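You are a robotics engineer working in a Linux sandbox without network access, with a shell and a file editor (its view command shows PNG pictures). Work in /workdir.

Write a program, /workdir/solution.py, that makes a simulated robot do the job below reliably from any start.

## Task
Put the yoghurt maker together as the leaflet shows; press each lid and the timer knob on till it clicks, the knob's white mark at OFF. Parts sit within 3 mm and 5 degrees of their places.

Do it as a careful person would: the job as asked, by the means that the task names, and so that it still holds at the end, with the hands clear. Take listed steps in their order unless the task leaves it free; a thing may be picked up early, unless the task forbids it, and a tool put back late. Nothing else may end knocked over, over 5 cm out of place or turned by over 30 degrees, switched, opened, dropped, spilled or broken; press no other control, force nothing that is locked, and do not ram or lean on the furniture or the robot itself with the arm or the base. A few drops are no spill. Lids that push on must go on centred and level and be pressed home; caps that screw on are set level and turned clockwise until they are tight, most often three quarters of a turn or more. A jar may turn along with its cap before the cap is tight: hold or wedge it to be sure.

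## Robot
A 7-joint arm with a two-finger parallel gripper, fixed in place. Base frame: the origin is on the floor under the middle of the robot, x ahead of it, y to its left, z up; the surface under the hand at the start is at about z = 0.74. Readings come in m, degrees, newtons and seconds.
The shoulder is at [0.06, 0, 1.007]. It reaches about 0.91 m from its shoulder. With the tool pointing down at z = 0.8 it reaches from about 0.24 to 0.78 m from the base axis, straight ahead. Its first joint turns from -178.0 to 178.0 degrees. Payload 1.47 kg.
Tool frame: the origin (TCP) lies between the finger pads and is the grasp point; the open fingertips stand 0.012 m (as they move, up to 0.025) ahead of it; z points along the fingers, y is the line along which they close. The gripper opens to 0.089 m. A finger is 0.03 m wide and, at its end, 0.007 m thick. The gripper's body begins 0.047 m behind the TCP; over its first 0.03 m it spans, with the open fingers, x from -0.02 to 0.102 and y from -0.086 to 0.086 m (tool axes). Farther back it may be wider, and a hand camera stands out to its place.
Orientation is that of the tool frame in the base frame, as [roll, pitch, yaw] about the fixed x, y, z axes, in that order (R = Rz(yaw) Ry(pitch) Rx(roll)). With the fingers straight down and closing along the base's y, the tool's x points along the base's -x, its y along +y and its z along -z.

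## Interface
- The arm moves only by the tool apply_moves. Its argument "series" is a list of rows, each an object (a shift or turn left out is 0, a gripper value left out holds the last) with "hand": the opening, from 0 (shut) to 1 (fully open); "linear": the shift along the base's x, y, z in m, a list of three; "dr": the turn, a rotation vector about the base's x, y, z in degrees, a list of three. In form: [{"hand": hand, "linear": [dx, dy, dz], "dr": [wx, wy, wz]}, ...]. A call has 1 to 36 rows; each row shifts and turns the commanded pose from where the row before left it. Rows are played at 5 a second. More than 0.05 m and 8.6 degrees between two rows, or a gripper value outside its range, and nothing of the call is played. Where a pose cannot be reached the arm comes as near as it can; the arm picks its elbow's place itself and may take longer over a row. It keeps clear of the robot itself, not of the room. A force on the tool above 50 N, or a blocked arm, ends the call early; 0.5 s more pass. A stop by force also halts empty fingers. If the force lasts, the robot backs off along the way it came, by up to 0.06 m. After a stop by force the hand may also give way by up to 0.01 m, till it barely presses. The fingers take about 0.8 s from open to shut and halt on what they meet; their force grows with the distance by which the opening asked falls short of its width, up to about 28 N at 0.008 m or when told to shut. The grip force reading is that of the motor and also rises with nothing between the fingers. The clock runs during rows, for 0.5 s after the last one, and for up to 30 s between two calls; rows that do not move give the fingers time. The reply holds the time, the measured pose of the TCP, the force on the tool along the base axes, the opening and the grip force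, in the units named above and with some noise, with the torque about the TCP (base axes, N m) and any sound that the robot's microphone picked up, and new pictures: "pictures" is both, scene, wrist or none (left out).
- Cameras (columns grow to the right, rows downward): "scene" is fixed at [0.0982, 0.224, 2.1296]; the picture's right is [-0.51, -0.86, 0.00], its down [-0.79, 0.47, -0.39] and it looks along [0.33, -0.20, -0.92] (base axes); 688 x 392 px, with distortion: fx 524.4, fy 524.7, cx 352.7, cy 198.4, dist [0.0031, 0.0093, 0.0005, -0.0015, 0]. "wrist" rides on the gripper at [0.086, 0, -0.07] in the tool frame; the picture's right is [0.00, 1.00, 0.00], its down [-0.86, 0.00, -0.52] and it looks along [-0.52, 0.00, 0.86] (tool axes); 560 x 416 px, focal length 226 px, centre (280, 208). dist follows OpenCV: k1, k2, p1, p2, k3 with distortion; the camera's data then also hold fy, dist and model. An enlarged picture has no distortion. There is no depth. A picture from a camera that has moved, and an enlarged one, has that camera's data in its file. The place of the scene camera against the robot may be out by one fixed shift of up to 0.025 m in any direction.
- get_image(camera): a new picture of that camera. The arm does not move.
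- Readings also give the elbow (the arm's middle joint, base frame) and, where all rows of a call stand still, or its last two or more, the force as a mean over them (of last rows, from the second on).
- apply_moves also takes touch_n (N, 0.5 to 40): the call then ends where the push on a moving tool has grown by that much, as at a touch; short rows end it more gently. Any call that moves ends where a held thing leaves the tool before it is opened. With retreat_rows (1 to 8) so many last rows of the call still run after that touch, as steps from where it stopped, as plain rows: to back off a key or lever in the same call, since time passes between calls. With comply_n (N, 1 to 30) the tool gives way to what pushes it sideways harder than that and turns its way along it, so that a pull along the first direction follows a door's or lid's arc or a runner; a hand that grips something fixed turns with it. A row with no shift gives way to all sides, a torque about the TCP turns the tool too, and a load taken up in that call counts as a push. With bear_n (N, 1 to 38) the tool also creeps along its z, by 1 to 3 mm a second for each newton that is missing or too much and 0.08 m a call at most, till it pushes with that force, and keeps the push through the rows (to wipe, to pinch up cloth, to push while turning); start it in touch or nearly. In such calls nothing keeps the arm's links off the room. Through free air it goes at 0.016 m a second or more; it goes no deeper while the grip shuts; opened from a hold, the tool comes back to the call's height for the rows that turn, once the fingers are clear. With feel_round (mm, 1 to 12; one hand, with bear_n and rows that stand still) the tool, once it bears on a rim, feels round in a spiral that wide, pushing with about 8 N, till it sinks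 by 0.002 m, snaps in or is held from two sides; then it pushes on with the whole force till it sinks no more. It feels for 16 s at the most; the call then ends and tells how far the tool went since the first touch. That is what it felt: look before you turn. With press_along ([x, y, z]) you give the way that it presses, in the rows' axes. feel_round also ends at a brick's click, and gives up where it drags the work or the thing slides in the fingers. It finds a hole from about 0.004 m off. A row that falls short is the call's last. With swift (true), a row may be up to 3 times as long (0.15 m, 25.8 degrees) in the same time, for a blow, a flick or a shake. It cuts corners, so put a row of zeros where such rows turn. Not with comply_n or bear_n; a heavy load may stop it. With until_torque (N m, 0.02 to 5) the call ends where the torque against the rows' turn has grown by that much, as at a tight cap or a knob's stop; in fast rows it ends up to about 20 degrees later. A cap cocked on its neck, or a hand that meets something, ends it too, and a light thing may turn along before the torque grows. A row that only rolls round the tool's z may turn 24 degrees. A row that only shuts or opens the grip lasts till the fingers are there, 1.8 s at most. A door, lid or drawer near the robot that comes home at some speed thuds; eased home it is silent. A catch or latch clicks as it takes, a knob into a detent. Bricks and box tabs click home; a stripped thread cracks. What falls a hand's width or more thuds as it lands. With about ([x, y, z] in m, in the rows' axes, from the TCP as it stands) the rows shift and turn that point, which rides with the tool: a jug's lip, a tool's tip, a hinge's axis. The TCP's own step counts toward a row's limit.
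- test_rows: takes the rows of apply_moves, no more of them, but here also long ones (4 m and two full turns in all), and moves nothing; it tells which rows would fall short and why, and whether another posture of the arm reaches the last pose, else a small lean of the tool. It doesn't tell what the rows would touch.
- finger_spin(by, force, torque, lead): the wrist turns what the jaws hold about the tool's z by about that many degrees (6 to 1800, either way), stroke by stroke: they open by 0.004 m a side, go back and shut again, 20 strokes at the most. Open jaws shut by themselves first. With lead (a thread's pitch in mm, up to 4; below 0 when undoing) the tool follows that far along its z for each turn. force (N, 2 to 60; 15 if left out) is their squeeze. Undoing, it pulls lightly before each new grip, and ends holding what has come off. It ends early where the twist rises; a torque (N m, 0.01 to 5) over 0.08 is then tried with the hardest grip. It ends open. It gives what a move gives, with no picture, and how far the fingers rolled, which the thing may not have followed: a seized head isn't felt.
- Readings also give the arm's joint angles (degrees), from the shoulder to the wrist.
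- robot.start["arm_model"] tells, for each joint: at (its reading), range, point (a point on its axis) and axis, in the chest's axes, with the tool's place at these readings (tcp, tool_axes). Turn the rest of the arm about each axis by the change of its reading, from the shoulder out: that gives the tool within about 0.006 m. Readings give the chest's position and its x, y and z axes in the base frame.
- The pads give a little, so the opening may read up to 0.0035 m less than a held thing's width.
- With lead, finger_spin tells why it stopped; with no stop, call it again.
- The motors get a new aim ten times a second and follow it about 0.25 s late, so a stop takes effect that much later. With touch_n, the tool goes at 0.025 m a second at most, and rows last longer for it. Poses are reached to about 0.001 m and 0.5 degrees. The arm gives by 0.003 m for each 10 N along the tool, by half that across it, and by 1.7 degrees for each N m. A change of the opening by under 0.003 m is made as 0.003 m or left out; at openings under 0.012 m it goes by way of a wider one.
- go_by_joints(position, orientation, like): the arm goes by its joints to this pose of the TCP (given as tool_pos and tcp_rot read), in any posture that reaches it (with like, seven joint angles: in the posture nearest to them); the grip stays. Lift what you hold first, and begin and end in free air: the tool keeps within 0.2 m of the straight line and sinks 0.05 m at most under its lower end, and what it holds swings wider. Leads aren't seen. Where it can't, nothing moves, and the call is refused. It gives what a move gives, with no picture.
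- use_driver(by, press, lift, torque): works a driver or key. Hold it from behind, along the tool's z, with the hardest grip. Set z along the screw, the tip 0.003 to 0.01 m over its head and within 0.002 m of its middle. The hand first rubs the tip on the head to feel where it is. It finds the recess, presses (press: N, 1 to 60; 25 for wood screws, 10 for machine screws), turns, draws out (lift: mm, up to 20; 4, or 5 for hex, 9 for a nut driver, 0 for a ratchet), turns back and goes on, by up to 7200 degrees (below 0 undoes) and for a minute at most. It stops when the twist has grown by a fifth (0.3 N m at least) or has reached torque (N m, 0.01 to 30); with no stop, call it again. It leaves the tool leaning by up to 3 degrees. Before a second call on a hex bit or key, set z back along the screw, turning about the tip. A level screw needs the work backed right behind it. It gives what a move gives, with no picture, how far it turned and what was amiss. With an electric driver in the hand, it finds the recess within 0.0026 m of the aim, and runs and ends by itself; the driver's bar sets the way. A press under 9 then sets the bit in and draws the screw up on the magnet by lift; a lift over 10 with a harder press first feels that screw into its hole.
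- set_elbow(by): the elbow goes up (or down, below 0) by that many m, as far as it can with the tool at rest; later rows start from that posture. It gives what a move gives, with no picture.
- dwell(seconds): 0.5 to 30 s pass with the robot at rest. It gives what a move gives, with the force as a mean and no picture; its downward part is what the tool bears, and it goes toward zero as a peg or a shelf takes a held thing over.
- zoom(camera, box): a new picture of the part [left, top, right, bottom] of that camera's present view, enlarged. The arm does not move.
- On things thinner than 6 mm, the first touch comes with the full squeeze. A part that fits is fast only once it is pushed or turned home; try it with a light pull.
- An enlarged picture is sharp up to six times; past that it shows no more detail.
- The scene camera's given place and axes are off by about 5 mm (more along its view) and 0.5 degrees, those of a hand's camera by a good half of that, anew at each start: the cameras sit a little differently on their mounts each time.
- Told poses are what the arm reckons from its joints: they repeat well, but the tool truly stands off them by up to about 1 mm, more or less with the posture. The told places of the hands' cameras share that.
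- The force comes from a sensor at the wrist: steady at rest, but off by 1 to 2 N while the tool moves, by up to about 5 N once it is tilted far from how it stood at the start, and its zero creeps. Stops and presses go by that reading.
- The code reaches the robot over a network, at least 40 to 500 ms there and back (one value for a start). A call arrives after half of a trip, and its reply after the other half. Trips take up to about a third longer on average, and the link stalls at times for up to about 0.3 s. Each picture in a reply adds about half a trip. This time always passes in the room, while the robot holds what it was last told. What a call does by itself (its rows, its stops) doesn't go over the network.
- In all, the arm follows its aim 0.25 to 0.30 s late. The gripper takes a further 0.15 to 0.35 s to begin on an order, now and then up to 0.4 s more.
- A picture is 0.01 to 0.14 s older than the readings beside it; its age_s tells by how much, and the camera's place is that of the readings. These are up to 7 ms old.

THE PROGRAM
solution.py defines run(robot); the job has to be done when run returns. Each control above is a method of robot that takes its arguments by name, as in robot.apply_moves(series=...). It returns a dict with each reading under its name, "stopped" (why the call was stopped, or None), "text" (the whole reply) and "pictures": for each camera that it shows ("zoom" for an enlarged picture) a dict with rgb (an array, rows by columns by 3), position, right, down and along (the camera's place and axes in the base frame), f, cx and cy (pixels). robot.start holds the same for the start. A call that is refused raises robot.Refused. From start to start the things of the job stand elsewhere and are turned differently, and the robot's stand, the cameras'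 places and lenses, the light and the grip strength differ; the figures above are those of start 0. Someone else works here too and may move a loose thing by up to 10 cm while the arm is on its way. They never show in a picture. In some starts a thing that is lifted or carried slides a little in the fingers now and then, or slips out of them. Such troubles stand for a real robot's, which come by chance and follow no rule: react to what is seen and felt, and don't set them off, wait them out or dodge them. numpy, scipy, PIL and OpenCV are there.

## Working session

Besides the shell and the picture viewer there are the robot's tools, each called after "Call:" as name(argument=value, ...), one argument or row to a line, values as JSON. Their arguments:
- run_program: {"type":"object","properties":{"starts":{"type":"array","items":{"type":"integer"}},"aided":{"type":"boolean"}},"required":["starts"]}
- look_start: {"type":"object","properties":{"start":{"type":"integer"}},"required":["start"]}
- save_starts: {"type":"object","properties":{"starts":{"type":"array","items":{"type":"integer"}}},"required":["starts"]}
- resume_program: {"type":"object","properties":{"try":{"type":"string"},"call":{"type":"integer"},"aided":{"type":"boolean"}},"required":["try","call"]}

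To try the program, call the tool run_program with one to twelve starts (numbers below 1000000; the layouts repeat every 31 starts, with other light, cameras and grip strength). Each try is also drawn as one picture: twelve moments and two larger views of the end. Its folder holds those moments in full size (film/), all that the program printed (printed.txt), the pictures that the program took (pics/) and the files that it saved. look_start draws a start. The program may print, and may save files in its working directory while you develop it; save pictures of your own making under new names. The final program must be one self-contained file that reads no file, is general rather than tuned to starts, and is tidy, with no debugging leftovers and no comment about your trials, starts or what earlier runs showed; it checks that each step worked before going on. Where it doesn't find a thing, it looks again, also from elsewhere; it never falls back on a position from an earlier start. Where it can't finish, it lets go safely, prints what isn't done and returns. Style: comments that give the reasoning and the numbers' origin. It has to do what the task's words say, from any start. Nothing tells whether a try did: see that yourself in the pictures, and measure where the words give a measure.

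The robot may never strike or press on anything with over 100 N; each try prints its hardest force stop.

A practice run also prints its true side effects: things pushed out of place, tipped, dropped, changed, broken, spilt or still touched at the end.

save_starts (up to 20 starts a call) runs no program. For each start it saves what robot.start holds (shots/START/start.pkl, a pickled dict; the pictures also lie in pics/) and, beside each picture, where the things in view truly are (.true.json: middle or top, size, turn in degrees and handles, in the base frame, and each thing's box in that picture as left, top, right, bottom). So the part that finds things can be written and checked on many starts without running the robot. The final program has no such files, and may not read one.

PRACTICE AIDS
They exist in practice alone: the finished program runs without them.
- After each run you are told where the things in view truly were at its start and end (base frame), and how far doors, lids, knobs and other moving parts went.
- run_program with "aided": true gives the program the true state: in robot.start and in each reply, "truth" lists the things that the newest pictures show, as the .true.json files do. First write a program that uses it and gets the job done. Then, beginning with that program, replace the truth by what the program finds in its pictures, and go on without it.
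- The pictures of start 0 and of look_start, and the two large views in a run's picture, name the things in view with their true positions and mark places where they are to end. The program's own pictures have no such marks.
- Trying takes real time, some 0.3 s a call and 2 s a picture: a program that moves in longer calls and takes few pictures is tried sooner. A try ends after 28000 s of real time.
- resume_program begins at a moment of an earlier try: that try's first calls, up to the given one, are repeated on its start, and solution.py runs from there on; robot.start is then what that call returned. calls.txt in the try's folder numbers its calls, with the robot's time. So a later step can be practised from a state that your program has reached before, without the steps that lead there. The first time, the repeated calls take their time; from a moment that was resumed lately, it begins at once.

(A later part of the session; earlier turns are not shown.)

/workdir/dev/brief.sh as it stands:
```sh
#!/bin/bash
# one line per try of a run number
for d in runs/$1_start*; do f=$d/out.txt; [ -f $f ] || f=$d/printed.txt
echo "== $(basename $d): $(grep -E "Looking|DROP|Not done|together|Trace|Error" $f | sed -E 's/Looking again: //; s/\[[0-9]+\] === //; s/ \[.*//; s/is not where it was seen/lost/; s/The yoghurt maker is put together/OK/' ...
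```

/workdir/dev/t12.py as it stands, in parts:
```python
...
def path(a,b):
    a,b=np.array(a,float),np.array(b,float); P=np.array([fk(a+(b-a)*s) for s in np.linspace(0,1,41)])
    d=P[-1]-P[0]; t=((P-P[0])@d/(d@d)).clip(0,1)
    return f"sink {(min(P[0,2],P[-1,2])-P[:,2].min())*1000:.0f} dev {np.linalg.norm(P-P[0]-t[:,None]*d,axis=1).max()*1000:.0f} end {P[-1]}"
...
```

Call:
run_program(
  starts=[200,201,202,203,204,205,206,207,208,209,210,211],
)

```text
start 200: the program ran to its end; ended at 760 s after 524 calls; force stops 0; side effects: none; picture: runs/031_start200/film.png
truly, at the start (base frame, m): yoghurt maker base middle [0.642, 0.022, 0.773], turned -89.0 degrees; green jar rack middle [0.69, -0.22, 0.78], turned -75.0 degrees; glass yoghurt jar middle [0.515, -0.232, 0.775], turned 113.0 degrees; glass yoghurt jar middle [0.415, -0.328, 0.775], turned 18.0 degrees; glass yoghurt jar middle [0.509, -0.149, 0.775], turned 76.0 degrees; glass yoghurt jar middle [0.605, -0.431, 0.775], turned 9.0 degrees; glass yoghurt jar middle [0.767, -0.446, 0.775], turned 69.0 degrees; clear dome cover middle [0.684, 0.254, 0.789], turned -90.0 degrees; yellow jar lid middle [0.423, 0.078, 0.747], turned -84.0 degrees; yellow jar lid middle [0.457, 0.216, 0.747], turned -34.0 degrees; yellow jar lid middle [0.367, 0.316, 0.747], turned -154.0 degrees; yellow jar lid middle [0.562, 0.421, 0.747], turned -126.0 degrees; black timer knob middle [0.363, -0.081, 0.749], turned 98.0 degrees
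truly, at the end (base frame, m): yoghurt maker base middle [0.642, 0.022, 0.773], turned -89.0 degrees; green jar rack middle [0.669, 0.022, 0.814], turned -18.0 degrees; glass yoghurt jar middle [0.65, -0.038, 0.809], turned -162.0 degrees; glass yoghurt jar middle [0.72, 0.059, 0.809], turned 109.0 degrees; glass yoghurt jar middle [0.72, -0.015, 0.809], turned 77.0 degrees; glass yoghurt jar middle [0.649, 0.081, 0.809], turned -10.0 degrees; glass yoghurt jar middle [0.606, 0.021, 0.809], turned -159.0 degrees; clear dome cover middle [0.67, 0.022, 0.847], turned -109.0 degrees; yellow jar lid middle [0.72, -0.015, 0.84], turned -98.0 degrees; yellow jar lid middle [0.65, -0.038, 0.84], turned -79.0 degrees; yellow jar lid middle [0.72, 0.059, 0.84], turned -124.0 degrees; yellow jar lid middle [0.649, 0.081, 0.84], turned -150.0 degrees; yellow jar lid middle [0.606, 0.021, 0.84], turned -166.0 degrees; black timer knob middle [0.535, 0.021, 0.786], turned -89.0 degrees
Looking again: the part slipped out of the fingers.
The yoghurt maker is put together.

start 201: the program ran to its end; ended at 768 s after 491 calls; force stops 0; side effects: none; picture: runs/031_start201/film.png
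truly, at the start (base frame, m): yoghurt maker base middle [0.603, 0.12, 0.773], turned -90.0 degrees; green jar rack middle [0.69, -0.12, 0.78], turned -75.0 degrees; glass yoghurt jar middle [0.289, -0.178, 0.775], turned -122.0 degrees; glass yoghurt jar middle [0.476, -0.049, 0.775], turned 173.0 degrees; glass yoghurt jar middle [0.504, -0.162, 0.775], turned -17.0 degrees; glass yoghurt jar middle [0.39, -0.279, 0.775], turned 159.0 degrees; glass yoghurt jar middle [0.652, -0.333, 0.775], turned -141.0 degrees; clear dome cover middle [0.696, 0.363, 0.789], turned -93.0 degrees; yellow jar lid middle [0.367, 0.366, 0.747], turned 110.0 degrees; yellow jar lid middle [0.529, 0.295, 0.747], turned -111.0 degrees; yellow jar lid middle [0.492, 0.442, 0.747], turned 130.0 degrees; yellow jar lid middle [0.507, 0.54, 0.747], turned 121.0 degrees; yellow jar lid middle [0.635, 0.551, 0.747], turned -174.0 degrees; black timer knob middle [0.346, 0.111, 0.749], turned 73.0 degrees
truly, at the end (base frame, m): yoghurt maker base middle [0.603, 0.12, 0.773], turned -90.0 degrees; green jar rack middle [0.63, 0.12, 0.814], turned -18.0 degrees; glass yoghurt jar middle [0.681, 0.084, 0.809], turned -116.0 degrees; glass yoghurt jar middle [0.681, 0.158, 0.809], turned -132.0 degrees; glass yoghurt jar middle [0.61, 0.181, 0.809], turned -58.0 degrees; glass yoghurt jar middle [0.61, 0.061, 0.809], turned -101.0 degrees; glass yoghurt jar middle [0.566, 0.12, 0.809], turned -111.0 degrees; clear dome cover middle [0.631, 0.12, 0.847], turned -113.0 degrees; yellow jar lid middle [0.681, 0.084, 0.84], turned 65.0 degrees; yellow jar lid middle [0.681, 0.158, 0.84], turned 44.0 degrees; yellow jar lid middle [0.61, 0.061, 0.84], turned 74.0 degrees; yellow jar lid middle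 [0.61, 0.181, 0.84], turned 87.0 degrees; yellow jar lid middle [0.566, 0.12, 0.84], turned -109.0 degrees; black timer knob middle [0.495, 0.12, 0.786], turned -89.0 degrees
Looking again: the lid is not where it was seen.
The yoghurt maker is put together.

start 202: the program ran to its end; ended at 829 s after 539 calls; force stops 0; side effects: none; picture: runs/031_start202/film.png
truly, at the start (base frame, m): yoghurt maker base middle [0.589, -0.072, 0.773], turned -88.0 degrees; green jar rack middle [0.69, -0.32, 0.78], turned -75.0 degrees; glass yoghurt jar middle [0.319, -0.358, 0.775], turned 78.0 degrees; glass yoghurt jar middle [0.455, -0.298, 0.775], turned -64.0 degrees; glass yoghurt jar middle [0.516, -0.396, 0.775], turned 153.0 degrees; glass yoghurt jar middle [0.492, -0.511, 0.775], turned -6.0 degrees; glass yoghurt jar middle [0.668, -0.507, 0.775], turned -64.0 degrees; clear dome cover middle [0.69, 0.164, 0.789], turned -90.0 degrees; yellow jar lid middle [0.31, 0.002, 0.747], turned -155.0 degrees; yellow jar lid middle [0.284, 0.146, 0.747], turned 3.0 degrees; yellow jar lid middle [0.514, 0.226, 0.747], turned -84.0 degrees; yellow jar lid middle [0.488, 0.334, 0.747], turned 69.0 degrees; yellow jar lid middle [0.805, 0.33, 0.747], turned -49.0 degrees; black timer knob middle [0.52, 0.117, 0.749], turned 99.0 degrees
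truly, at the end (base frame, m): yoghurt maker base middle [0.589, -0.072, 0.773], turned -88.0 degrees; green jar rack middle [0.616, -0.071, 0.814], turned -88.0 degrees; glass yoghurt jar middle [0.668, -0.105, 0.809], turned 97.0 degrees; glass yoghurt jar middle [0.665, -0.032, 0.809], turned 23.0 degrees; glass yoghurt jar middle [0.599, -0.131, 0.809], turned -101.0 degrees; glass yoghurt jar middle [0.594, -0.012, 0.809], turned -3.0 degrees; glass yoghurt jar middle [0.553, -0.073, 0.809], turned -23.0 degrees; clear dome cover middle [0.617, -0.071, 0.847], turned -113.0 degrees; yellow jar lid middle [0.668, -0.105, 0.84], turned 42.0 degrees; yellow jar lid middle [0.665, -0.032, 0.84], turned -75.0 degrees; yellow jar lid middle [0.599, -0.131, 0.84], turned 149.0 degrees; yellow jar lid middle [0.594, -0.012, 0.84], turned -35.0 degrees; yellow jar lid middle [0.553, -0.073, 0.84], turned -166.0 degrees; black timer knob middle [0.481, -0.076, 0.786], turned -88.0 degrees
Looking again: the jar is not where it was seen.
Looking again: the part slipped out of the fingers.
The yoghurt maker is put together.

start 203: the program ran to its end; ended at 865 s after 587 calls; force stops 0; side effects: none; picture: runs/031_start203/film.png
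truly, at the start (base frame, m): yoghurt maker base middle [0.603, 0.02, 0.773], turned -90.0 degrees; green jar rack middle [0.655, -0.234, 0.78], turned -69.0 degrees; glass yoghurt jar middle [0.405, 0.111, 0.775], turned 76.0 degrees; glass yoghurt jar middle [0.41, -0.233, 0.775], turned -42.0 degrees; glass yoghurt jar middle [0.481, -0.417, 0.775], turned 80.0 degrees; glass yoghurt jar middle [0.592, -0.451, 0.775], turned -179.0 degrees; glass yoghurt jar middle [0.712, -0.45, 0.775], turned -143.0 degrees; clear dome cover middle [0.706, 0.262, 0.789], turned -91.0 degrees; yellow jar lid middle [0.546, 0.216, 0.747], turned -82.0 degrees; yellow jar lid middle [0.363, 0.257, 0.747], turned -150.0 degrees; yellow jar lid middle [0.471, 0.347, 0.747], turned 11.0 degrees; yellow jar lid middle [0.483, 0.512, 0.747], turned 68.0 degrees; yellow jar lid middle [0.658, 0.471, 0.747], turned 37.0 degrees; black timer knob middle [0.393, -0.043, 0.749], turned 141.0 degrees
truly, at the end (base frame, m): yoghurt maker base middle [0.603, 0.02, 0.773], turned -90.0 degrees; green jar rack middle [0.631, 0.02, 0.814], turned -18.0 degrees; glass yoghurt jar middle [0.681, -0.017, 0.809], turned 22.0 degrees; glass yoghurt jar middle [0.681, 0.057, 0.809], turned 38.0 degrees; glass yoghurt jar middle [0.611, -0.04, 0.809], turned -172.0 degrees; glass yoghurt jar middle [0.612, 0.08, 0.809], turned 168.0 degrees; glass yoghurt jar middle [0.568, 0.02, 0.809], turned -33.0 degrees; clear dome cover middle [0.631, 0.02, 0.847], turned -110.0 degrees; yellow jar lid middle [0.681, 0.057, 0.84], turned 63.0 degrees; yellow jar lid middle [0.681, -0.017, 0.84], turned 166.0 degrees; yellow jar lid middle [0.568, 0.02, 0.84], turned 80.0 degrees; yellow jar lid middle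 [0.611, -0.04, 0.84], turned 13.0 degrees; yellow jar lid middle [0.612, 0.08, 0.84], turned 2.0 degrees; black timer knob middle [0.495, 0.02, 0.786], turned -91.0 degrees
Looking again: the jar is not where it was seen.
Looking again: the part slipped out of the fingers.
Looking again: the part slipped out of the fingers.
Looking again: the part slipped out of the fingers.
The yoghurt maker is put together.

start 204: the program ran to its end; ended at 835 s after 528 calls; force stops 0; side effects: none; picture: runs/031_start204/film.png
truly, at the start (base frame, m): yoghurt maker base middle [0.675, -0.022, 0.773], turned -91.0 degrees; green jar rack middle [0.737, -0.262, 0.78], turned 89.0 degrees; glass yoghurt jar middle [0.411, -0.042, 0.775], turned 161.0 degrees; glass yoghurt jar middle [0.429, -0.247, 0.775], turned -109.0 degrees; glass yoghurt jar middle [0.422, -0.338, 0.775], turned 177.0 degrees; glass yoghurt jar middle [0.742, -0.512, 0.775], turned 161.0 degrees; glass yoghurt jar middle [0.6, -0.435, 0.775], turned 9.0 degrees; clear dome cover middle [0.722, 0.219, 0.789], turned -88.0 degrees; yellow jar lid middle [0.413, 0.054, 0.747], turned -94.0 degrees; yellow jar lid middle [0.454, 0.157, 0.747], turned 27.0 degrees; yellow jar lid middle [0.405, 0.262, 0.747], turned 48.0 degrees; yellow jar lid middle [0.506, 0.392, 0.747], turned -70.0 degrees; yellow jar lid middle [0.679, 0.449, 0.747], turned 40.0 degrees; black timer knob middle [0.52, -0.168, 0.749], turned 111.0 degrees
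truly, at the end (base frame, m): yoghurt maker base middle [0.675, -0.022, 0.773], turned -91.0 degrees; green jar rack middle [0.703, -0.022, 0.814], turned 125.0 degrees; glass yoghurt jar middle [0.752, -0.061, 0.809], turned 130.0 degrees; glass yoghurt jar middle [0.754, 0.014, 0.809], turned -20.0 degrees; glass yoghurt jar middle [0.682, -0.082, 0.809], turned -81.0 degrees; glass yoghurt jar middle [0.639, -0.02, 0.809], turned -159.0 degrees; glass yoghurt jar middle [0.684, 0.038, 0.809], turned -11.0 degrees; clear dome cover middle [0.704, -0.022, 0.847], turned -109.0 degrees; yellow jar lid middle [0.752, -0.061, 0.84], turned -111.0 degrees; yellow jar lid middle [0.754, 0.014, 0.84], turned 42.0 degrees; yellow jar lid middle [0.682, -0.082, 0.84], turned -4.0 degrees; yellow jar lid middle [0.684, 0.038, 0.84], turned -96.0 degrees; yellow jar lid middle [0.639, -0.02, 0.84], turned 39.0 degrees; black timer knob middle [0.568, -0.02, 0.786], turned -91.0 degrees
Looking again: the fingers did not close on the jar.
Looking again: the part slipped out of the fingers.
The yoghurt maker is put together.

start 205: the program ran to its end; ended at 852 s after 522 calls; force stops 0; side effects: none; picture: runs/031_start205/film.png
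truly, at the start (base frame, m): yoghurt maker base middle [0.603, 0.02, 0.773], turned -90.0 degrees; green jar rack middle [0.689, -0.224, 0.78], turned -80.0 degrees; glass yoghurt jar middle [0.394, -0.007, 0.775], turned -140.0 degrees; glass yoghurt jar middle [0.322, -0.204, 0.775], turned -36.0 degrees; glass yoghurt jar middle [0.501, -0.16, 0.775], turned 154.0 degrees; glass yoghurt jar middle [0.487, -0.366, 0.775], turned -31.0 degrees; glass yoghurt jar middle [0.729, -0.423, 0.775], turned 143.0 degrees; clear dome cover middle [0.683, 0.277, 0.789], turned -90.0 degrees; yellow jar lid middle [0.378, 0.118, 0.747], turned 152.0 degrees; yellow jar lid middle [0.402, 0.276, 0.747], turned -52.0 degrees; yellow jar lid middle [0.411, 0.367, 0.747], turned 180.0 degrees; yellow jar lid middle [0.516, 0.42, 0.747], turned 114.0 degrees; yellow jar lid middle [0.714, 0.468, 0.747], turned -85.0 degrees; black timer knob middle [0.411, -0.11, 0.749], turned 40.0 degrees
truly, at the end (base frame, m): yoghurt maker base middle [0.603, 0.02, 0.773], turned -90.0 degrees; green jar rack middle [0.631, 0.02, 0.814], turned -90.0 degrees; glass yoghurt jar middle [0.682, 0.058, 0.809], turned -90.0 degrees; glass yoghurt jar middle [0.681, -0.016, 0.809], turned -36.0 degrees; glass yoghurt jar middle [0.611, -0.04, 0.809], turned -126.0 degrees; glass yoghurt jar middle [0.611, 0.081, 0.809], turned -51.0 degrees; glass yoghurt jar middle [0.568, 0.02, 0.809], turned 173.0 degrees; clear dome cover middle [0.631, 0.019, 0.847], turned -110.0 degrees; yellow jar lid middle [0.681, -0.016, 0.84], turned 127.0 degrees; yellow jar lid middle [0.682, 0.058, 0.84], turned -51.0 degrees; yellow jar lid middle [0.611, -0.04, 0.84], turned 120.0 degrees; yellow jar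 lid middle [0.611, 0.081, 0.84], turned 84.0 degrees; yellow jar lid middle [0.568, 0.02, 0.84], turned -125.0 degrees; black timer knob middle [0.495, 0.02, 0.786], turned -91.0 degrees
The yoghurt maker is put together.

start 206: the program ran to its end; ended at 760 s after 469 calls; force stops 0; side effects: none; picture: runs/031_start206/film.png
truly, at the start (base frame, m): yoghurt maker base middle [0.603, 0.02, 0.773], turned -90.0 degrees; green jar rack middle [0.674, -0.27, 0.78], turned 0.0 degrees; glass yoghurt jar middle [0.401, -0.043, 0.775], turned -98.0 degrees; glass yoghurt jar middle [0.435, -0.274, 0.775], turned 75.0 degrees; glass yoghurt jar middle [0.345, -0.325, 0.775], turned -2.0 degrees; glass yoghurt jar middle [0.464, -0.154, 0.775], turned 101.0 degrees; glass yoghurt jar middle [0.549, -0.44, 0.775], turned 99.0 degrees; clear dome cover middle [0.694, 0.264, 0.789], turned -95.0 degrees; yellow jar lid middle [0.476, 0.176, 0.747], turned -87.0 degrees; yellow jar lid middle [0.436, 0.259, 0.747], turned -165.0 degrees; yellow jar lid middle [0.412, 0.387, 0.747], turned 101.0 degrees; yellow jar lid middle [0.515, 0.373, 0.747], turned -94.0 degrees; yellow jar lid middle [0.592, 0.52, 0.747], turned 125.0 degrees; black timer knob middle [0.36, 0.143, 0.749], turned -36.0 degrees
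truly, at the end (base frame, m): yoghurt maker base middle [0.603, 0.02, 0.773], turned -90.0 degrees; green jar rack middle [0.63, 0.02, 0.814], turned 53.0 degrees; glass yoghurt jar middle [0.68, -0.018, 0.809], turned -128.0 degrees; glass yoghurt jar middle [0.61, 0.08, 0.809], turned 50.0 degrees; glass yoghurt jar middle [0.609, -0.04, 0.809], turned 104.0 degrees; glass yoghurt jar middle [0.681, 0.056, 0.809], turned 172.0 degrees; glass yoghurt jar middle [0.567, 0.02, 0.809], turned 139.0 degrees; clear dome cover middle [0.631, 0.019, 0.847], turned -114.0 degrees; yellow jar lid middle [0.68, -0.018, 0.84], turned -146.0 degrees; yellow jar lid middle [0.681, 0.056, 0.84], turned 115.0 degrees; yellow jar lid middle [0.609, -0.04, 0.84], turned 46.0 degrees; yellow jar lid middle [0.61, 0.08, 0.84], turned -119.0 degrees; yellow jar lid middle [0.567, 0.02, 0.84], turned 115.0 degrees; black timer knob middle [0.495, 0.02, 0.786], turned -89.0 degrees
The yoghurt maker is put together.

start 207: the program ran to its end; ended at 766 s after 542 calls; force stops 0; side effects: none; picture: runs/031_start207/film.png
truly, at the start (base frame, m): yoghurt maker base middle [0.652, -0.09, 0.773], turned -79.0 degrees; green jar rack middle [0.759, -0.454, 0.78], turned -102.0 degrees; glass yoghurt jar middle [0.639, -0.286, 0.775], turned -178.0 degrees; glass yoghurt jar middle [0.447, -0.336, 0.775], turned 83.0 degrees; glass yoghurt jar middle [0.564, -0.394, 0.775], turned -65.0 degrees; glass yoghurt jar middle [0.574, -0.615, 0.775], turned -93.0 degrees; glass yoghurt jar middle [0.434, -0.555, 0.775], turned -102.0 degrees; clear dome cover middle [0.69, 0.164, 0.789], turned -90.0 degrees; yellow jar lid middle [0.383, 0.059, 0.747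], turned 86.0 degrees; yellow jar lid middle [0.342, 0.175, 0.747], turned -58.0 degrees; yellow jar lid middle [0.457, 0.151, 0.747], turned -116.0 degrees; yellow jar lid middle [0.568, 0.351, 0.747], turned -68.0 degrees; yellow jar lid middle [0.747, 0.315, 0.747], turned -89.0 degrees; black timer knob middle [0.456, -0.239, 0.749], turned -57.0 degrees
truly, at the end (base frame, m): yoghurt maker base middle [0.652, -0.09, 0.773], turned -79.0 degrees; green jar rack middle [0.678, -0.085, 0.814], turned -80.0 degrees; glass yoghurt jar middle [0.669, -0.148, 0.809], turned -83.0 degrees; glass yoghurt jar middle [0.734, -0.113, 0.809], turned 99.0 degrees; glass yoghurt jar middle [0.721, -0.04, 0.809], turned 31.0 degrees; glass yoghurt jar middle [0.615, -0.097, 0.809], turned -31.0 degrees; glass yoghurt jar middle [0.647, -0.03, 0.809], turned -102.0 degrees; clear dome cover middle [0.679, -0.084, 0.847], turned -114.0 degrees; yellow jar lid middle [0.734, -0.113, 0.84], turned 91.0 degrees; yellow jar lid middle [0.721, -0.04, 0.84], turned -128.0 degrees; yellow jar lid middle [0.669, -0.148, 0.84], turned -150.0 degrees; yellow jar lid middle [0.647, -0.03, 0.84], turned -128.0 degrees; yellow jar lid middle [0.615, -0.097, 0.84], turned 167.0 degrees; black timer knob middle [0.546, -0.11, 0.786], turned -79.0 degrees; leaflet middle [0.929, -0.08, 0.873], turned -90.0 degrees
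Looking again: the base is not where it was seen.
Looking again: the jar is not where it was seen.
The yoghurt maker is put together.

start 208: the program ran to its end; ended at 888 s after 486 calls; force stops 0; side effects: none; picture: runs/031_start208/film.png
truly, at the start (base frame, m): yoghurt maker base middle [0.619, 0.007, 0.773], turned -99.0 degrees; green jar rack middle [0.688, -0.279, 0.78], turned -7.0 degrees; glass yoghurt jar middle [0.45, -0.411, 0.775], turned -90.0 degrees; glass yoghurt jar middle [0.468, -0.27, 0.775], turned 47.0 degrees; glass yoghurt jar middle [0.392, -0.18, 0.775], turned -164.0 degrees; glass yoghurt jar middle [0.597, -0.442, 0.775], turned -84.0 degrees; glass yoghurt jar middle [0.705, -0.482, 0.775], turned -69.0 degrees; clear dome cover middle [0.677, 0.262, 0.789], turned -87.0 degrees; yellow jar lid middle [0.382, 0.09, 0.747], turned 122.0 degrees; yellow jar lid middle [0.483, 0.244, 0.747], turned -171.0 degrees; yellow jar lid middle [0.356, 0.268, 0.747], turned 63.0 degrees; yellow jar lid middle [0.464, 0.387, 0.747], turned 144.0 degrees; yellow jar lid middle [0.667, 0.441, 0.747], turned -107.0 degrees; black timer knob middle [0.405, -0.011, 0.749], turned 63.0 degrees
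truly, at the end (base frame, m): yoghurt maker base middle [0.619, 0.007, 0.773], turned -99.0 degrees; green jar rack middle [0.647, 0.002, 0.814], turned 45.0 degrees; glass yoghurt jar middle [0.618, -0.054, 0.809], turned 5.0 degrees; glass yoghurt jar middle [0.702, 0.031, 0.809], turned 118.0 degrees; glass yoghurt jar middle [0.691, -0.042, 0.809], turned -177.0 degrees; glass yoghurt jar middle [0.636, 0.065, 0.809], turned -117.0 degrees; glass yoghurt jar middle [0.584, 0.012, 0.809], turned -45.0 degrees; clear dome cover middle [0.647, 0.002, 0.847], turned -112.0 degrees; yellow jar lid middle [0.691, -0.042, 0.84], turned 101.0 degrees; yellow jar lid middle [0.618, -0.054, 0.84], turned 149.0 degrees; yellow jar lid middle [0.702, 0.031, 0.84], turned 53.0 degrees; yellow jar lid middle [0.636, 0.065, 0.84], turned 110.0 degrees; yellow jar lid middle [0.584, 0.012, 0.84], turned -106.0 degrees; black timer knob middle [0.513, 0.024, 0.786], turned -99.0 degrees
The yoghurt maker is put together.

start 209: the program ran to its end; ended at 916 s after 522 calls; force stops 0; side effects: none; picture: runs/031_start209/film.png
truly, at the start (base frame, m): yoghurt maker base middle [0.66, 0.031, 0.773], turned -89.0 degrees; green jar rack middle [0.633, -0.209, 0.78], turned 89.0 degrees; glass yoghurt jar middle [0.519, -0.376, 0.775], turned 121.0 degrees; glass yoghurt jar middle [0.378, -0.129, 0.775], turned 85.0 degrees; glass yoghurt jar middle [0.466, -0.194, 0.775], turned 174.0 degrees; glass yoghurt jar middle [0.415, -0.355, 0.775], turned 158.0 degrees; glass yoghurt jar middle [0.739, -0.453, 0.775], turned 179.0 degrees; clear dome cover middle [0.696, 0.281, 0.789], turned -91.0 degrees; yellow jar lid middle [0.374, 0.112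, 0.747], turned 164.0 degrees; yellow jar lid middle [0.468, 0.171, 0.747], turned 169.0 degrees; yellow jar lid middle [0.458, 0.357, 0.747], turned -62.0 degrees; yellow jar lid middle [0.532, 0.467, 0.747], turned 149.0 degrees; yellow jar lid middle [0.798, 0.448, 0.747], turned 135.0 degrees; black timer knob middle [0.468, -0.024, 0.749], turned 126.0 degrees
truly, at the end (base frame, m): yoghurt maker base middle [0.66, 0.031, 0.773], turned -89.0 degrees; green jar rack middle [0.688, 0.031, 0.814], turned 127.0 degrees; glass yoghurt jar middle [0.666, 0.091, 0.809], turned 102.0 degrees; glass yoghurt jar middle [0.739, -0.004, 0.809], turned 70.0 degrees; glass yoghurt jar middle [0.737, 0.07, 0.809], turned -110.0 degrees; glass yoghurt jar middle [0.669, -0.029, 0.809], turned -96.0 degrees; glass yoghurt jar middle [0.624, 0.03, 0.809], turned -150.0 degrees; clear dome cover middle [0.688, 0.031, 0.847], turned -109.0 degrees; yellow jar lid middle [0.739, -0.004, 0.84], turned 146.0 degrees; yellow jar lid middle [0.737, 0.07, 0.84], turned 85.0 degrees; yellow jar lid middle [0.669, -0.029, 0.84], turned -111.0 degrees; yellow jar lid middle [0.666, 0.091, 0.84], turned 120.0 degrees; yellow jar lid middle [0.624, 0.03, 0.84], turned 96.0 degrees; black timer knob middle [0.553, 0.028, 0.786], turned -89.0 degrees; leaflet middle [0.929, 0.02, 0.873], turned -90.0 degrees
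The yoghurt maker is put together.

start 210: the program ran to its end; ended at 882 s after 565 calls; force stops 0; side effects: none; picture: runs/031_start210/film.png
truly, at the start (base frame, m): yoghurt maker base middle [0.614, 0.022, 0.773], turned -89.0 degrees; green jar rack middle [0.654, -0.253, 0.78], turned -75.0 degrees; glass yoghurt jar middle [0.48, -0.212, 0.775], turned -95.0 degrees; glass yoghurt jar middle [0.356, -0.183, 0.775], turned 11.0 degrees; glass yoghurt jar middle [0.56, -0.509, 0.775], turned -74.0 degrees; glass yoghurt jar middle [0.369, -0.315, 0.775], turned -149.0 degrees; glass yoghurt jar middle [0.692, -0.495, 0.775], turned 67.0 degrees; clear dome cover middle [0.69, 0.264, 0.789], turned -90.0 degrees; yellow jar lid middle [0.408, 0.119, 0.747], turned 30.0 degrees; yellow jar lid middle [0.496, 0.223, 0.747], turned -5.0 degrees; yellow jar lid middle [0.396, 0.377, 0.747], turned 166.0 degrees; yellow jar lid middle [0.513, 0.344, 0.747], turned -153.0 degrees; yellow jar lid middle [0.714, 0.436, 0.747], turned -27.0 degrees; black timer knob middle [0.362, 0.003, 0.749], turned -70.0 degrees
truly, at the end (base frame, m): yoghurt maker base middle [0.614, 0.022, 0.773], turned -89.0 degrees; green jar rack middle [0.641, 0.022, 0.814], turned -17.0 degrees; glass yoghurt jar middle [0.622, -0.039, 0.809], turned -10.0 degrees; glass yoghurt jar middle [0.692, -0.015, 0.809], turned 7.0 degrees; glass yoghurt jar middle [0.62, 0.081, 0.809], turned -83.0 degrees; glass yoghurt jar middle [0.691, 0.06, 0.809], turned -59.0 degrees; clear dome cover middle [0.642, 0.022, 0.847], turned -110.0 degrees; yellow jar lid middle [0.692, -0.015, 0.84], turned 6.0 degrees; yellow jar lid middle [0.691, 0.06, 0.84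], turned -9.0 degrees; yellow jar lid middle [0.622, -0.039, 0.84], turned 107.0 degrees; yellow jar lid middle [0.62, 0.081, 0.84], turned 127.0 degrees; yellow jar lid middle [0.577, 0.021, 0.84], turned -11.0 degrees; black timer knob middle [0.506, 0.021, 0.786], turned -88.0 degrees
Looking again: the fingers did not close on the jar.
The yoghurt maker is put together.

start 211: the program ran to its end; ended at 686 s after 473 calls; force stops 0; side effects: none; picture: runs/031_start211/film.png
truly, at the start (base frame, m): yoghurt maker base middle [0.603, 0.02, 0.773], turned -90.0 degrees; green jar rack middle [0.688, -0.249, 0.78], turned 8.0 degrees; glass yoghurt jar middle [0.401, -0.004, 0.775], turned 119.0 degrees; glass yoghurt jar middle [0.554, -0.459, 0.775], turned 115.0 degrees; glass yoghurt jar middle [0.519, -0.338, 0.775], turned -35.0 degrees; glass yoghurt jar middle [0.447, -0.166, 0.775], turned 168.0 degrees; glass yoghurt jar middle [0.668, -0.44, 0.775], turned -176.0 degrees; clear dome cover middle [0.69, 0.264, 0.789], turned -90.0 degrees; yellow jar lid middle [0.402, 0.144, 0.747], turned 82.0 degrees; yellow jar lid middle [0.523, 0.218, 0.747], turned -154.0 degrees; yellow jar lid middle [0.457, 0.368, 0.747], turned -158.0 degrees; yellow jar lid middle [0.571, 0.425, 0.747], turned -85.0 degrees; yellow jar lid middle [0.696, 0.434, 0.747], turned -96.0 degrees; black timer knob middle [0.524, -0.204, 0.749], turned -120.0 degrees
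truly, at the end (base frame, m): yoghurt maker base middle [0.603, 0.02, 0.773], turned -90.0 degrees; green jar rack middle [0.631, 0.02, 0.814], turned 54.0 degrees; glass yoghurt jar middle [0.681, -0.017, 0.809], turned 84.0 degrees; glass yoghurt jar middle [0.61, 0.08, 0.809], turned 100.0 degrees; glass yoghurt jar middle [0.611, -0.04, 0.809], turned 60.0 degrees; glass yoghurt jar middle [0.681, 0.057, 0.809], turned -122.0 degrees; glass yoghurt jar middle [0.567, 0.02, 0.809], turned -141.0 degrees; clear dome cover middle [0.631, 0.02, 0.847], turned -110.0 degrees; yellow jar lid middle [0.681, -0.017, 0.84], turned 57.0 degrees; yellow jar lid middle [0.681, 0.057, 0.84], turned 85.0 degrees; yellow jar lid middle [0.611, -0.04, 0.84], turned 152.0 degrees; yellow jar lid middle [0.61, 0.08, 0.84], turned -110.0 degrees; yellow jar lid middle [0.567, 0.02, 0.84], turned -87.0 degrees; black timer knob middle [0.495, 0.02, 0.786], turned -90.0 degrees
Looking again: the lid is not where it was seen.
The yoghurt maker is put together.
```

```bash
cd /workdir && md5sum solution.py safe/solution_031.py runs/031_start*/solution.py | awk '{print $1}' | sort | uniq -c && ls runs/031_start200 && dev/brief.sh 031 && head -c 1500 runs/031_start203/printed.txt && grep -nE "note\(|keep\(|audit|open\(|pickle|truth" solution.py
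python3 - <<'EOF'
import numpy as np
# end states as reported by the run (mm resolution): base, base yaw, rack, rack yaw, dome, knob, knob yaw, lids
R={
200:((642,22),-89,(669,22),-18,(670,22),(535,21),-89,[(720,-15),(650,-38),(720,59),(649,81),(606,21)]),
201:((603,120),-90,(630,120),-18,(631,120),(495,120),-89,[(681,84),(681,158),(610,61),(610,181),(566,120)]),
202:((589,-72),-88,(616,-71),-88,(617,-71),(481,-76),-88,[(668,-105),(665,-32),(599,-131),(594,-12),(553,-73)]),
203:((603,20),-90,(631,20),-18,(631,20),(495,20),-91,[(681,57),(681,-17),(568,20),(611,-40),(612,80)]),
204:((675,-22),-91,(703,-22),125,(704,-22),(568,-20),-91,[(752,-61),(754,14),(682,-82),(684,38),(639,-20)]),
205:((603,20),-90,(631,20),-90,(631,19),(495,20),-91,[(681,-16),(682,58),(611,-40),(611,81),(568,20)]),
206:((603,20),-90,(630,20),53,(631,19),(495,20),-89,[(680,-18),(681,56),(609,-40),(610,80),(567,20)]),
207:((652,-90),-79,(678,-85),-80,(679,-84),(546,-110),-79,[(734,-113),(721,-40),(669,-148),(647,-30),(615,-97)]),
208:((619,7),-99,(647,2),45,(647,2),(513,24),-99,[(691,-42),(618,-54),(702,31),(636,65),(584,12)]),
209:((660,31),-89,(688,31),127,(688,31),(553,28),-89,[(739,-4),(737,70),(669,-29),(666,91),(624,30)]),
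210:((614,22),-89,(641,22),-17,(642,22),(506,21),-88,[(692,-15),(691,60),(622,-39),(620,81),(577,21)]),
211:((603,20),-90,(631,20),54,(631,20),(495,20),-90,[(681,-17),(681,57),(611,-40),(610,80),(567,20)])}
w=lambda a,p:(a+p/2)%p-p/2
for s,(b,by,r,ry,d,k,ky,L) in R.items():
    a=np.radians(by-90); x=np.array([np.cos(a),np.sin(a)]); c=np.array(b)-27.4*x
    H=[c+63*np.array([np.cos(a+i*2*np.pi/5),np.sin(a+i*2*np.pi/5)]) for i in range(5)]
    n=np.linalg.norm
    print(s,'rack %.1f mm %d deg'%(n(r-c),w(ry-by,72)),'dome %.1f'%n(d-c),'knob %.1f mm %d deg'%(n(k-(c+135.15*x)),w(ky-by,360)),'worst jar/lid %.1f'%max(min(n(np.array(l)-h) for l in L) for h in H))
EOF
```

```text
     14 a0848c05df365cdfac55ebda95b2630a
calls.txt
film
film.png
pics
printed.txt
solution.py
== 031_start200: the part slipped out of the fingers.;OK.;
== 031_start201: the lid lost.;OK.;
== 031_start202: the jar lost.;the part slipped out of the fingers.;OK.;
== 031_start203: the jar lost.;3 the part slipped out of the fingers.;OK.;
== 031_start204: the fingers did not close on the jar.;the part slipped out of the fingers.;OK.;
== 031_start205: OK.;
== 031_start206: OK.;
== 031_start207: the base lost.;the jar lost.;OK.;
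== 031_start208: OK.;
== 031_start209: OK.;
== 031_start210: the fingers did not close on the jar.;OK.;
== 031_start211: the lid lost.;OK.;
Looking again: the jar is not where it was seen.
Looking again: the part slipped out of the fingers.
Looking again: the part slipped out of the fingers.
Looking again: the part slipped out of the fingers.
The yoghurt maker is put together.
876:        self._note(robot.start)
886:    def _note(self, reply):
933:            self._note(self._call("apply_moves", series=rows[first:first + 36], **stops))
996:                self._note(self.robot.go_by_joints(position=pose[:3, 3].tolist(), orientation=angles.tolist(),
200 rack 0.6 mm -1 deg dome 0.8 knob 1.1 mm 0 deg worst jar/lid 1.7
201 rack 0.4 mm 0 deg dome 0.6 knob 0.2 mm 1 deg worst jar/lid 1.4
202 rack 0.4 mm 0 deg dome 0.6 knob 0.4 mm 0 deg worst jar/lid 1.4
203 rack 0.6 mm 0 deg dome 0.6 knob 0.2 mm -1 deg worst jar/lid 1.1
204 rack 0.8 mm 0 deg dome 1.7 knob 0.7 mm 0 deg worst jar/lid 1.4
205 rack 0.6 mm 0 deg dome 1.2 knob 0.2 mm -1 deg worst jar/lid 1.2
206 rack 0.4 mm -1 deg dome 1.2 knob 0.2 mm 1 deg worst jar/lid 1.9
207 rack 0.9 mm -1 deg dome 0.8 knob 0.6 mm 0 deg worst jar/lid 2.6
208 rack 1.2 mm 0 deg dome 1.2 knob 0.4 mm 0 deg worst jar/lid 0.8
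209 rack 0.8 mm 0 deg dome 0.8 knob 1.3 mm 0 deg worst jar/lid 0.9
210 rack 0.6 mm 0 deg dome 0.8 knob 0.9 mm 1 deg worst jar/lid 1.7
211 rack 0.6 mm 0 deg dome 0.6 knob 0.2 mm 0 deg worst jar/lid 0.9
```

View /workdir/runs/031_start203/film.png

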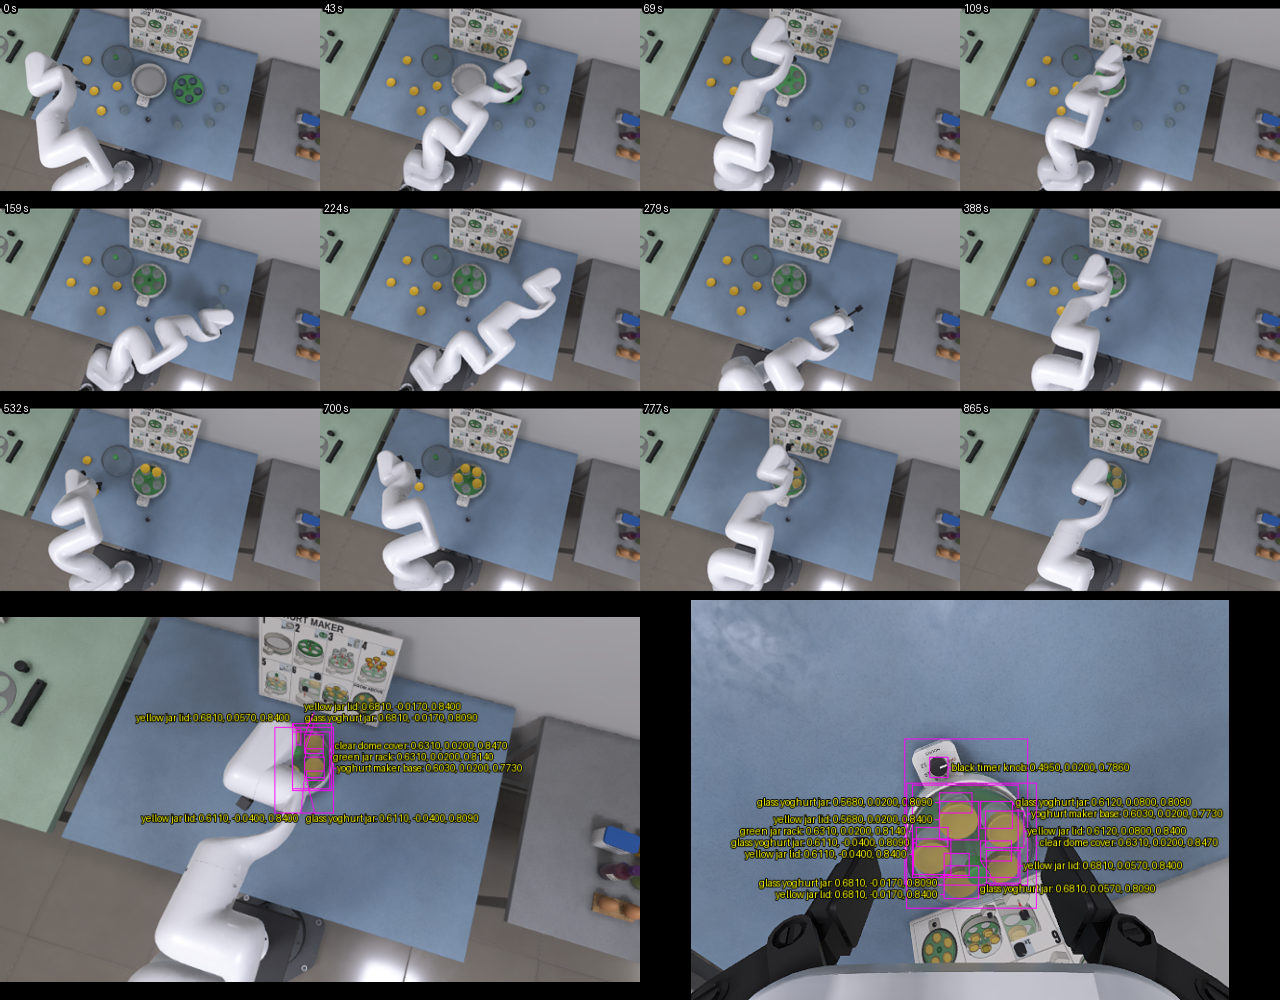

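View /workdir/runs/031_start210/film.png

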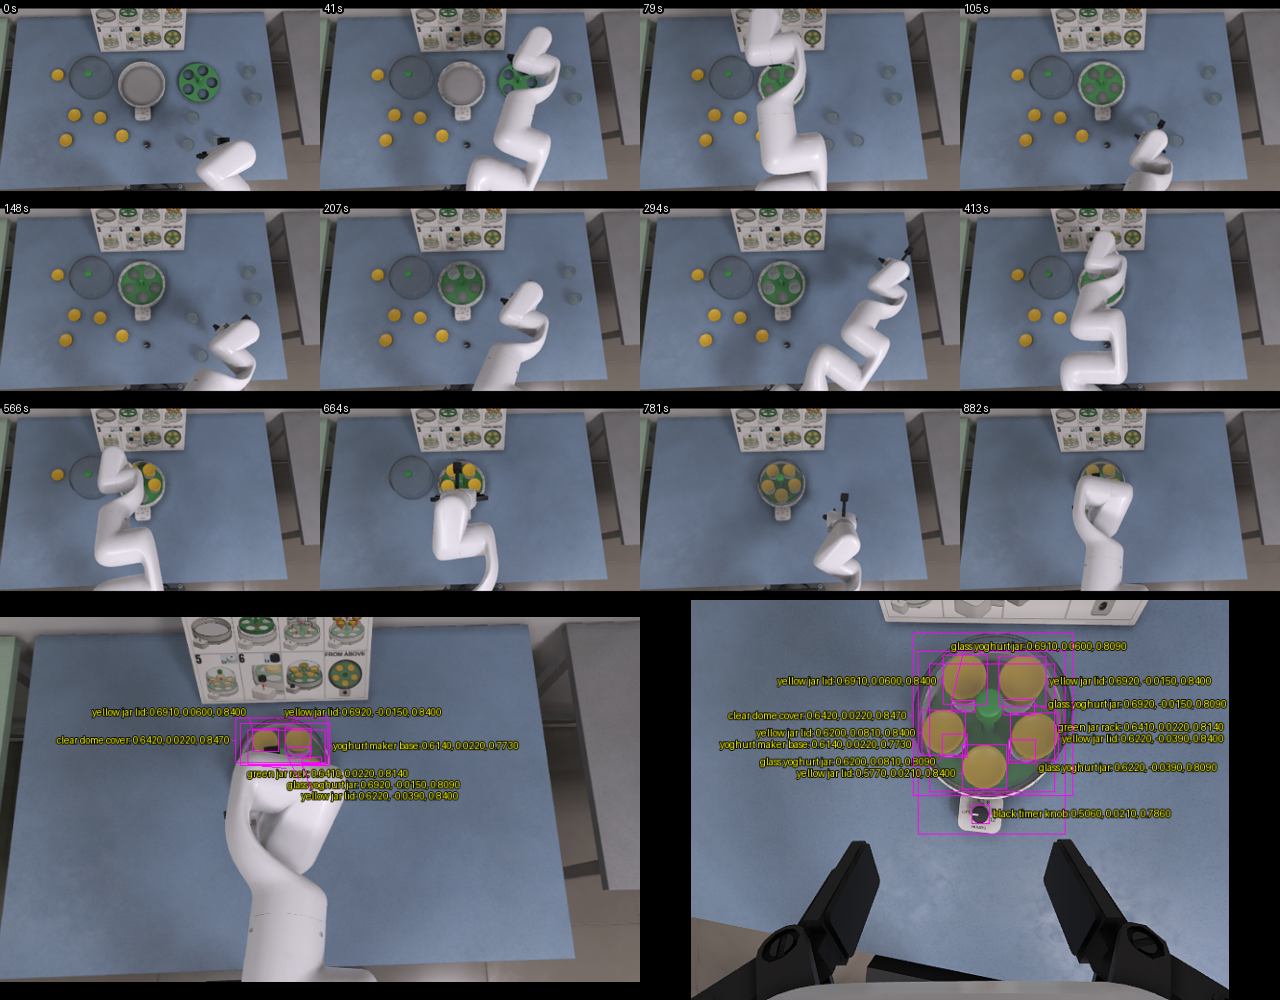

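```bash
cd /workdir && head -5 runs/031_start210/calls.txt | cut -c1-250; ls runs/031_start210/pics | head -8; ls runs/031_start210/pics | wc -l; for s in 200 202 203 204 207 210; do echo "== $s"; grep -nE "left the tool|thud|go_by_joints" runs/031_start$s/calls.txt | cut -c1-160 | head -30; done
```

```text
1 1.1 s apply_moves
2 2.5 s apply_moves
3 6.0 s go_by_joints
4 7.0 s apply_moves
5 7.2 s get_image
000_scene.json
000_scene.png
000_wrist.json
000_wrist.png
006_wrist.json
006_wrist.png
008_wrist.json
008_wrist.png
300
== 200
3:3 5.7 s go_by_joints
47:47 73.0 s go_by_joints
159:159 242.7 s go_by_joints
178:178 272.3 s go_by_joints
186:186 290.2 s go_by_joints
187:187 292.4 s go_by_joints
197:197 312.6 s go_by_joints
223:223 349.6 s go_by_joints
436:436 636.5 s go_by_joints
467:467 681.4 s go_by_joints
== 202
3:3 5.8 s go_by_joints
49:49 76.0 s go_by_joints
132:132 212.3 s go_by_joints
210:210 342.2 s go_by_joints
344:344 539.1 s go_by_joints
447:447 696.9 s go_by_joints
478:478 742.5 s go_by_joints
== 203
3:3 5.5 s go_by_joints
47:47 70.3 s go_by_joints
131:131 197.1 s go_by_joints
194:194 297.6 s go_by_joints
210:210 324.1 s go_by_joints
218:218 341.5 s go_by_joints
228:228 361.4 s go_by_joints
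260:260 407.3 s go_by_joints
355:355 541.3 s go_by_joints
375:375 574.4 s go_by_joints
506:506 749.2 s go_by_joints
537:537 792.9 s go_by_joints
== 204
3:3 6.2 s go_by_joints
49:49 81.3 s go_by_joints
113:113 189.2 s go_by_joints
188:188 321.9 s go_by_joints
214:214 363.0 s go_by_joints
311:311 506.0 s go_by_joints
435:435 690.1 s go_by_joints
466:466 738.9 s go_by_joints
== 207
2:2 4.0 s go_by_joints
52:52 80.0 s go_by_joints
96:96 148.2 s go_by_joints
180:180 275.5 s go_by_joints
255:255 393.6 s go_by_joints
452:452 644.9 s go_by_joints
483:483 688.3 s go_by_joints
== 210
3:3 6.0 s go_by_joints
47:47 81.1 s go_by_joints
88:88 151.6 s go_by_joints
218:218 374.8 s go_by_joints
415:415 659.7 s go_by_joints
446:446 708.6 s go_by_joints
```

```bash
cd /workdir && cat dev/pics.py; sed -n 95,175p runs/031_start210/calls.txt | cut -c1-200
```

```text
# usage: pics.py cols width run:n run:n ...
exec(open('dev/lib.py').read())
C={}; ims=[]
for a in sys.argv[3:]:
    run,n=a.split(':'); n=int(n)
    if run not in C: C[run]=load('runs/'+run)
    im=list(C[run][n][2]['pictures'].values())[0]['rgb'].copy(); cv2.putText(im,a[4:],(3,14),0,.5,(255,0,0),1); ims.append(im)
c=int(sys.argv[1]); ims+=[ims[0]*0]*(-len(ims)%c)
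M=np.vstack([np.hstack(ims[i:i+c]) for i in range(0,len(ims),c)])[:,:,::-1]
w=int(sys.argv[2]); M=cv2.resize(M,None,fx=w/M.shape[1],fy=w/M.shape[1],interpolation=cv2.INTER_AREA)
cv2.imwrite('v/a.png',M)
95 165.0 s apply_moves
96 165.3 s zoom
97 167.8 s apply_moves
98 172.3 s apply_moves
99 172.5 s zoom
100 173.6 s apply_moves
101 176.2 s apply_moves
102 177.7 s apply_moves
103 178.0 s zoom
104 180.3 s apply_moves
105 180.6 s zoom
106 185.0 s apply_moves
107 185.2 s zoom
108 185.6 s zoom
109 186.7 s apply_moves
110 190.3 s apply_moves
111 190.5 s zoom
112 190.9 s zoom
113 192.1 s apply_moves
114 195.8 s apply_moves
115 198.6 s apply_moves
116 199.9 s apply_moves
117 201.4 s apply_moves
118 204.6 s apply_moves
119 204.9 s zoom
120 207.4 s apply_moves
121 211.7 s apply_moves
122 211.9 s zoom
123 213.0 s apply_moves
124 215.6 s apply_moves
125 216.9 s apply_moves
126 217.2 s zoom
127 220.3 s apply_moves
128 220.5 s zoom
129 224.2 s apply_moves
130 224.4 s zoom
131 224.8 s zoom
132 225.9 s apply_moves
133 229.5 s apply_moves
134 229.7 s zoom
135 230.1 s zoom
136 231.2 s apply_moves
137 235.0 s apply_moves
138 237.0 s apply_moves
139 238.4 s apply_moves
140 239.9 s apply_moves
141 243.9 s apply_moves
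142 245.4 s apply_moves
143 245.7 s zoom
144 247.8 s apply_moves
145 252.2 s apply_moves
146 252.4 s zoom
147 253.5 s apply_moves
148 256.1 s apply_moves
149 257.7 s apply_moves
150 257.9 s zoom
151 260.2 s apply_moves
152 260.5 s zoom
153 262.3 s apply_moves
154 266.2 s apply_moves
155 266.4 s zoom
156 266.8 s zoom
157 267.8 s apply_moves
158 271.4 s apply_moves
159 271.6 s zoom
160 272.0 s zoom
161 273.2 s apply_moves
162 277.0 s apply_moves
163 279.2 s apply_moves
164 280.6 s apply_moves
165 282.1 s apply_moves
166 285.5 s apply_moves
167 287.4 s apply_moves
168 287.6 s zoom
169 290.3 s apply_moves
170 294.1 s apply_moves
171 294.3 s zoom
172 295.4 s apply_moves
173 298.6 s apply_moves
174 300.1 s apply_moves
175 300.4 s zoom
```

```bash
cd /workdir && sed -n 74,90p runs/031_start210/calls.txt | tr '\n' ';'; echo; sed -n 100,114p runs/031_start204/calls.txt | tr '\n' ';'; echo; sed -n 82,97p runs/031_start207/calls.txt | tr '\n' ';'; echo
python3 - <<'EOF'
import glob,cv2,numpy as np,os
rows=[]
for s,n in ((210,88),(204,113),(207,96)):
    fs=[f for f in sorted(glob.glob(f'/workdir/runs/031_start{s}/pics/*.png')) if 0<int(os.path.basename(f)[:3])]
    before=[f for f in fs if int(os.path.basename(f)[:3])<=n][-2:]
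    after=[f for f in fs if int(os.path.basename(f)[:3])>n][:4]
    pick=before+[f for f in after if 'wrist' in f][1:3]
    ims=[]
    for f in pick[:4]:
        im=cv2.resize(cv2.imread(f),(400,297)); cv2.putText(im,f'{s} '+os.path.basename(f),(3,14),0,.5,(0,0,255),1); ims.append(im)
    ims+=[ims[0]*0]*(4-len(ims)); rows.append(np.hstack(ims))
cv2.imwrite('/workdir/v/setbacks_031.png',np.vstack(rows))
EOF
```

```text
74 125.2 s apply_moves;75 127.1 s apply_moves;76 128.6 s apply_moves;77 132.1 s apply_moves;78 132.4 s zoom;79 134.9 s apply_moves;80 139.3 s apply_moves;81 139.5 s zoom;82 140.6 s apply_moves;83 143.2 s apply_moves;84 144.7 s apply_moves;85 145.9 s apply_moves;86 147.8 s apply_moves;87 149.9 s apply_moves;88 151.6 s go_by_joints;89 153.2 s apply_moves;90 153.4 s get_image;
100 164.4 s apply_moves;101 166.0 s apply_moves;102 170.0 s apply_moves;103 170.2 s zoom;104 172.7 s apply_moves;105 177.1 s apply_moves;106 177.2 s zoom;107 178.3 s apply_moves;108 180.9 s apply_moves;109 182.5 s apply_moves;110 183.7 s apply_moves;111 185.6 s apply_moves;112 187.6 s apply_moves;113 189.2 s go_by_joints;114 190.8 s apply_moves;
82 130.0 s apply_moves;83 130.1 s zoom;84 130.9 s apply_moves;85 134.3 s apply_moves;86 134.4 s zoom;87 134.5 s zoom;88 135.4 s apply_moves;89 138.4 s apply_moves;90 140.8 s apply_moves;91 142.0 s apply_moves;92 143.2 s apply_moves;93 143.3 s zoom;94 144.4 s apply_moves;95 146.2 s apply_moves;96 148.2 s go_by_joints;97 149.7 s apply_moves;
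```

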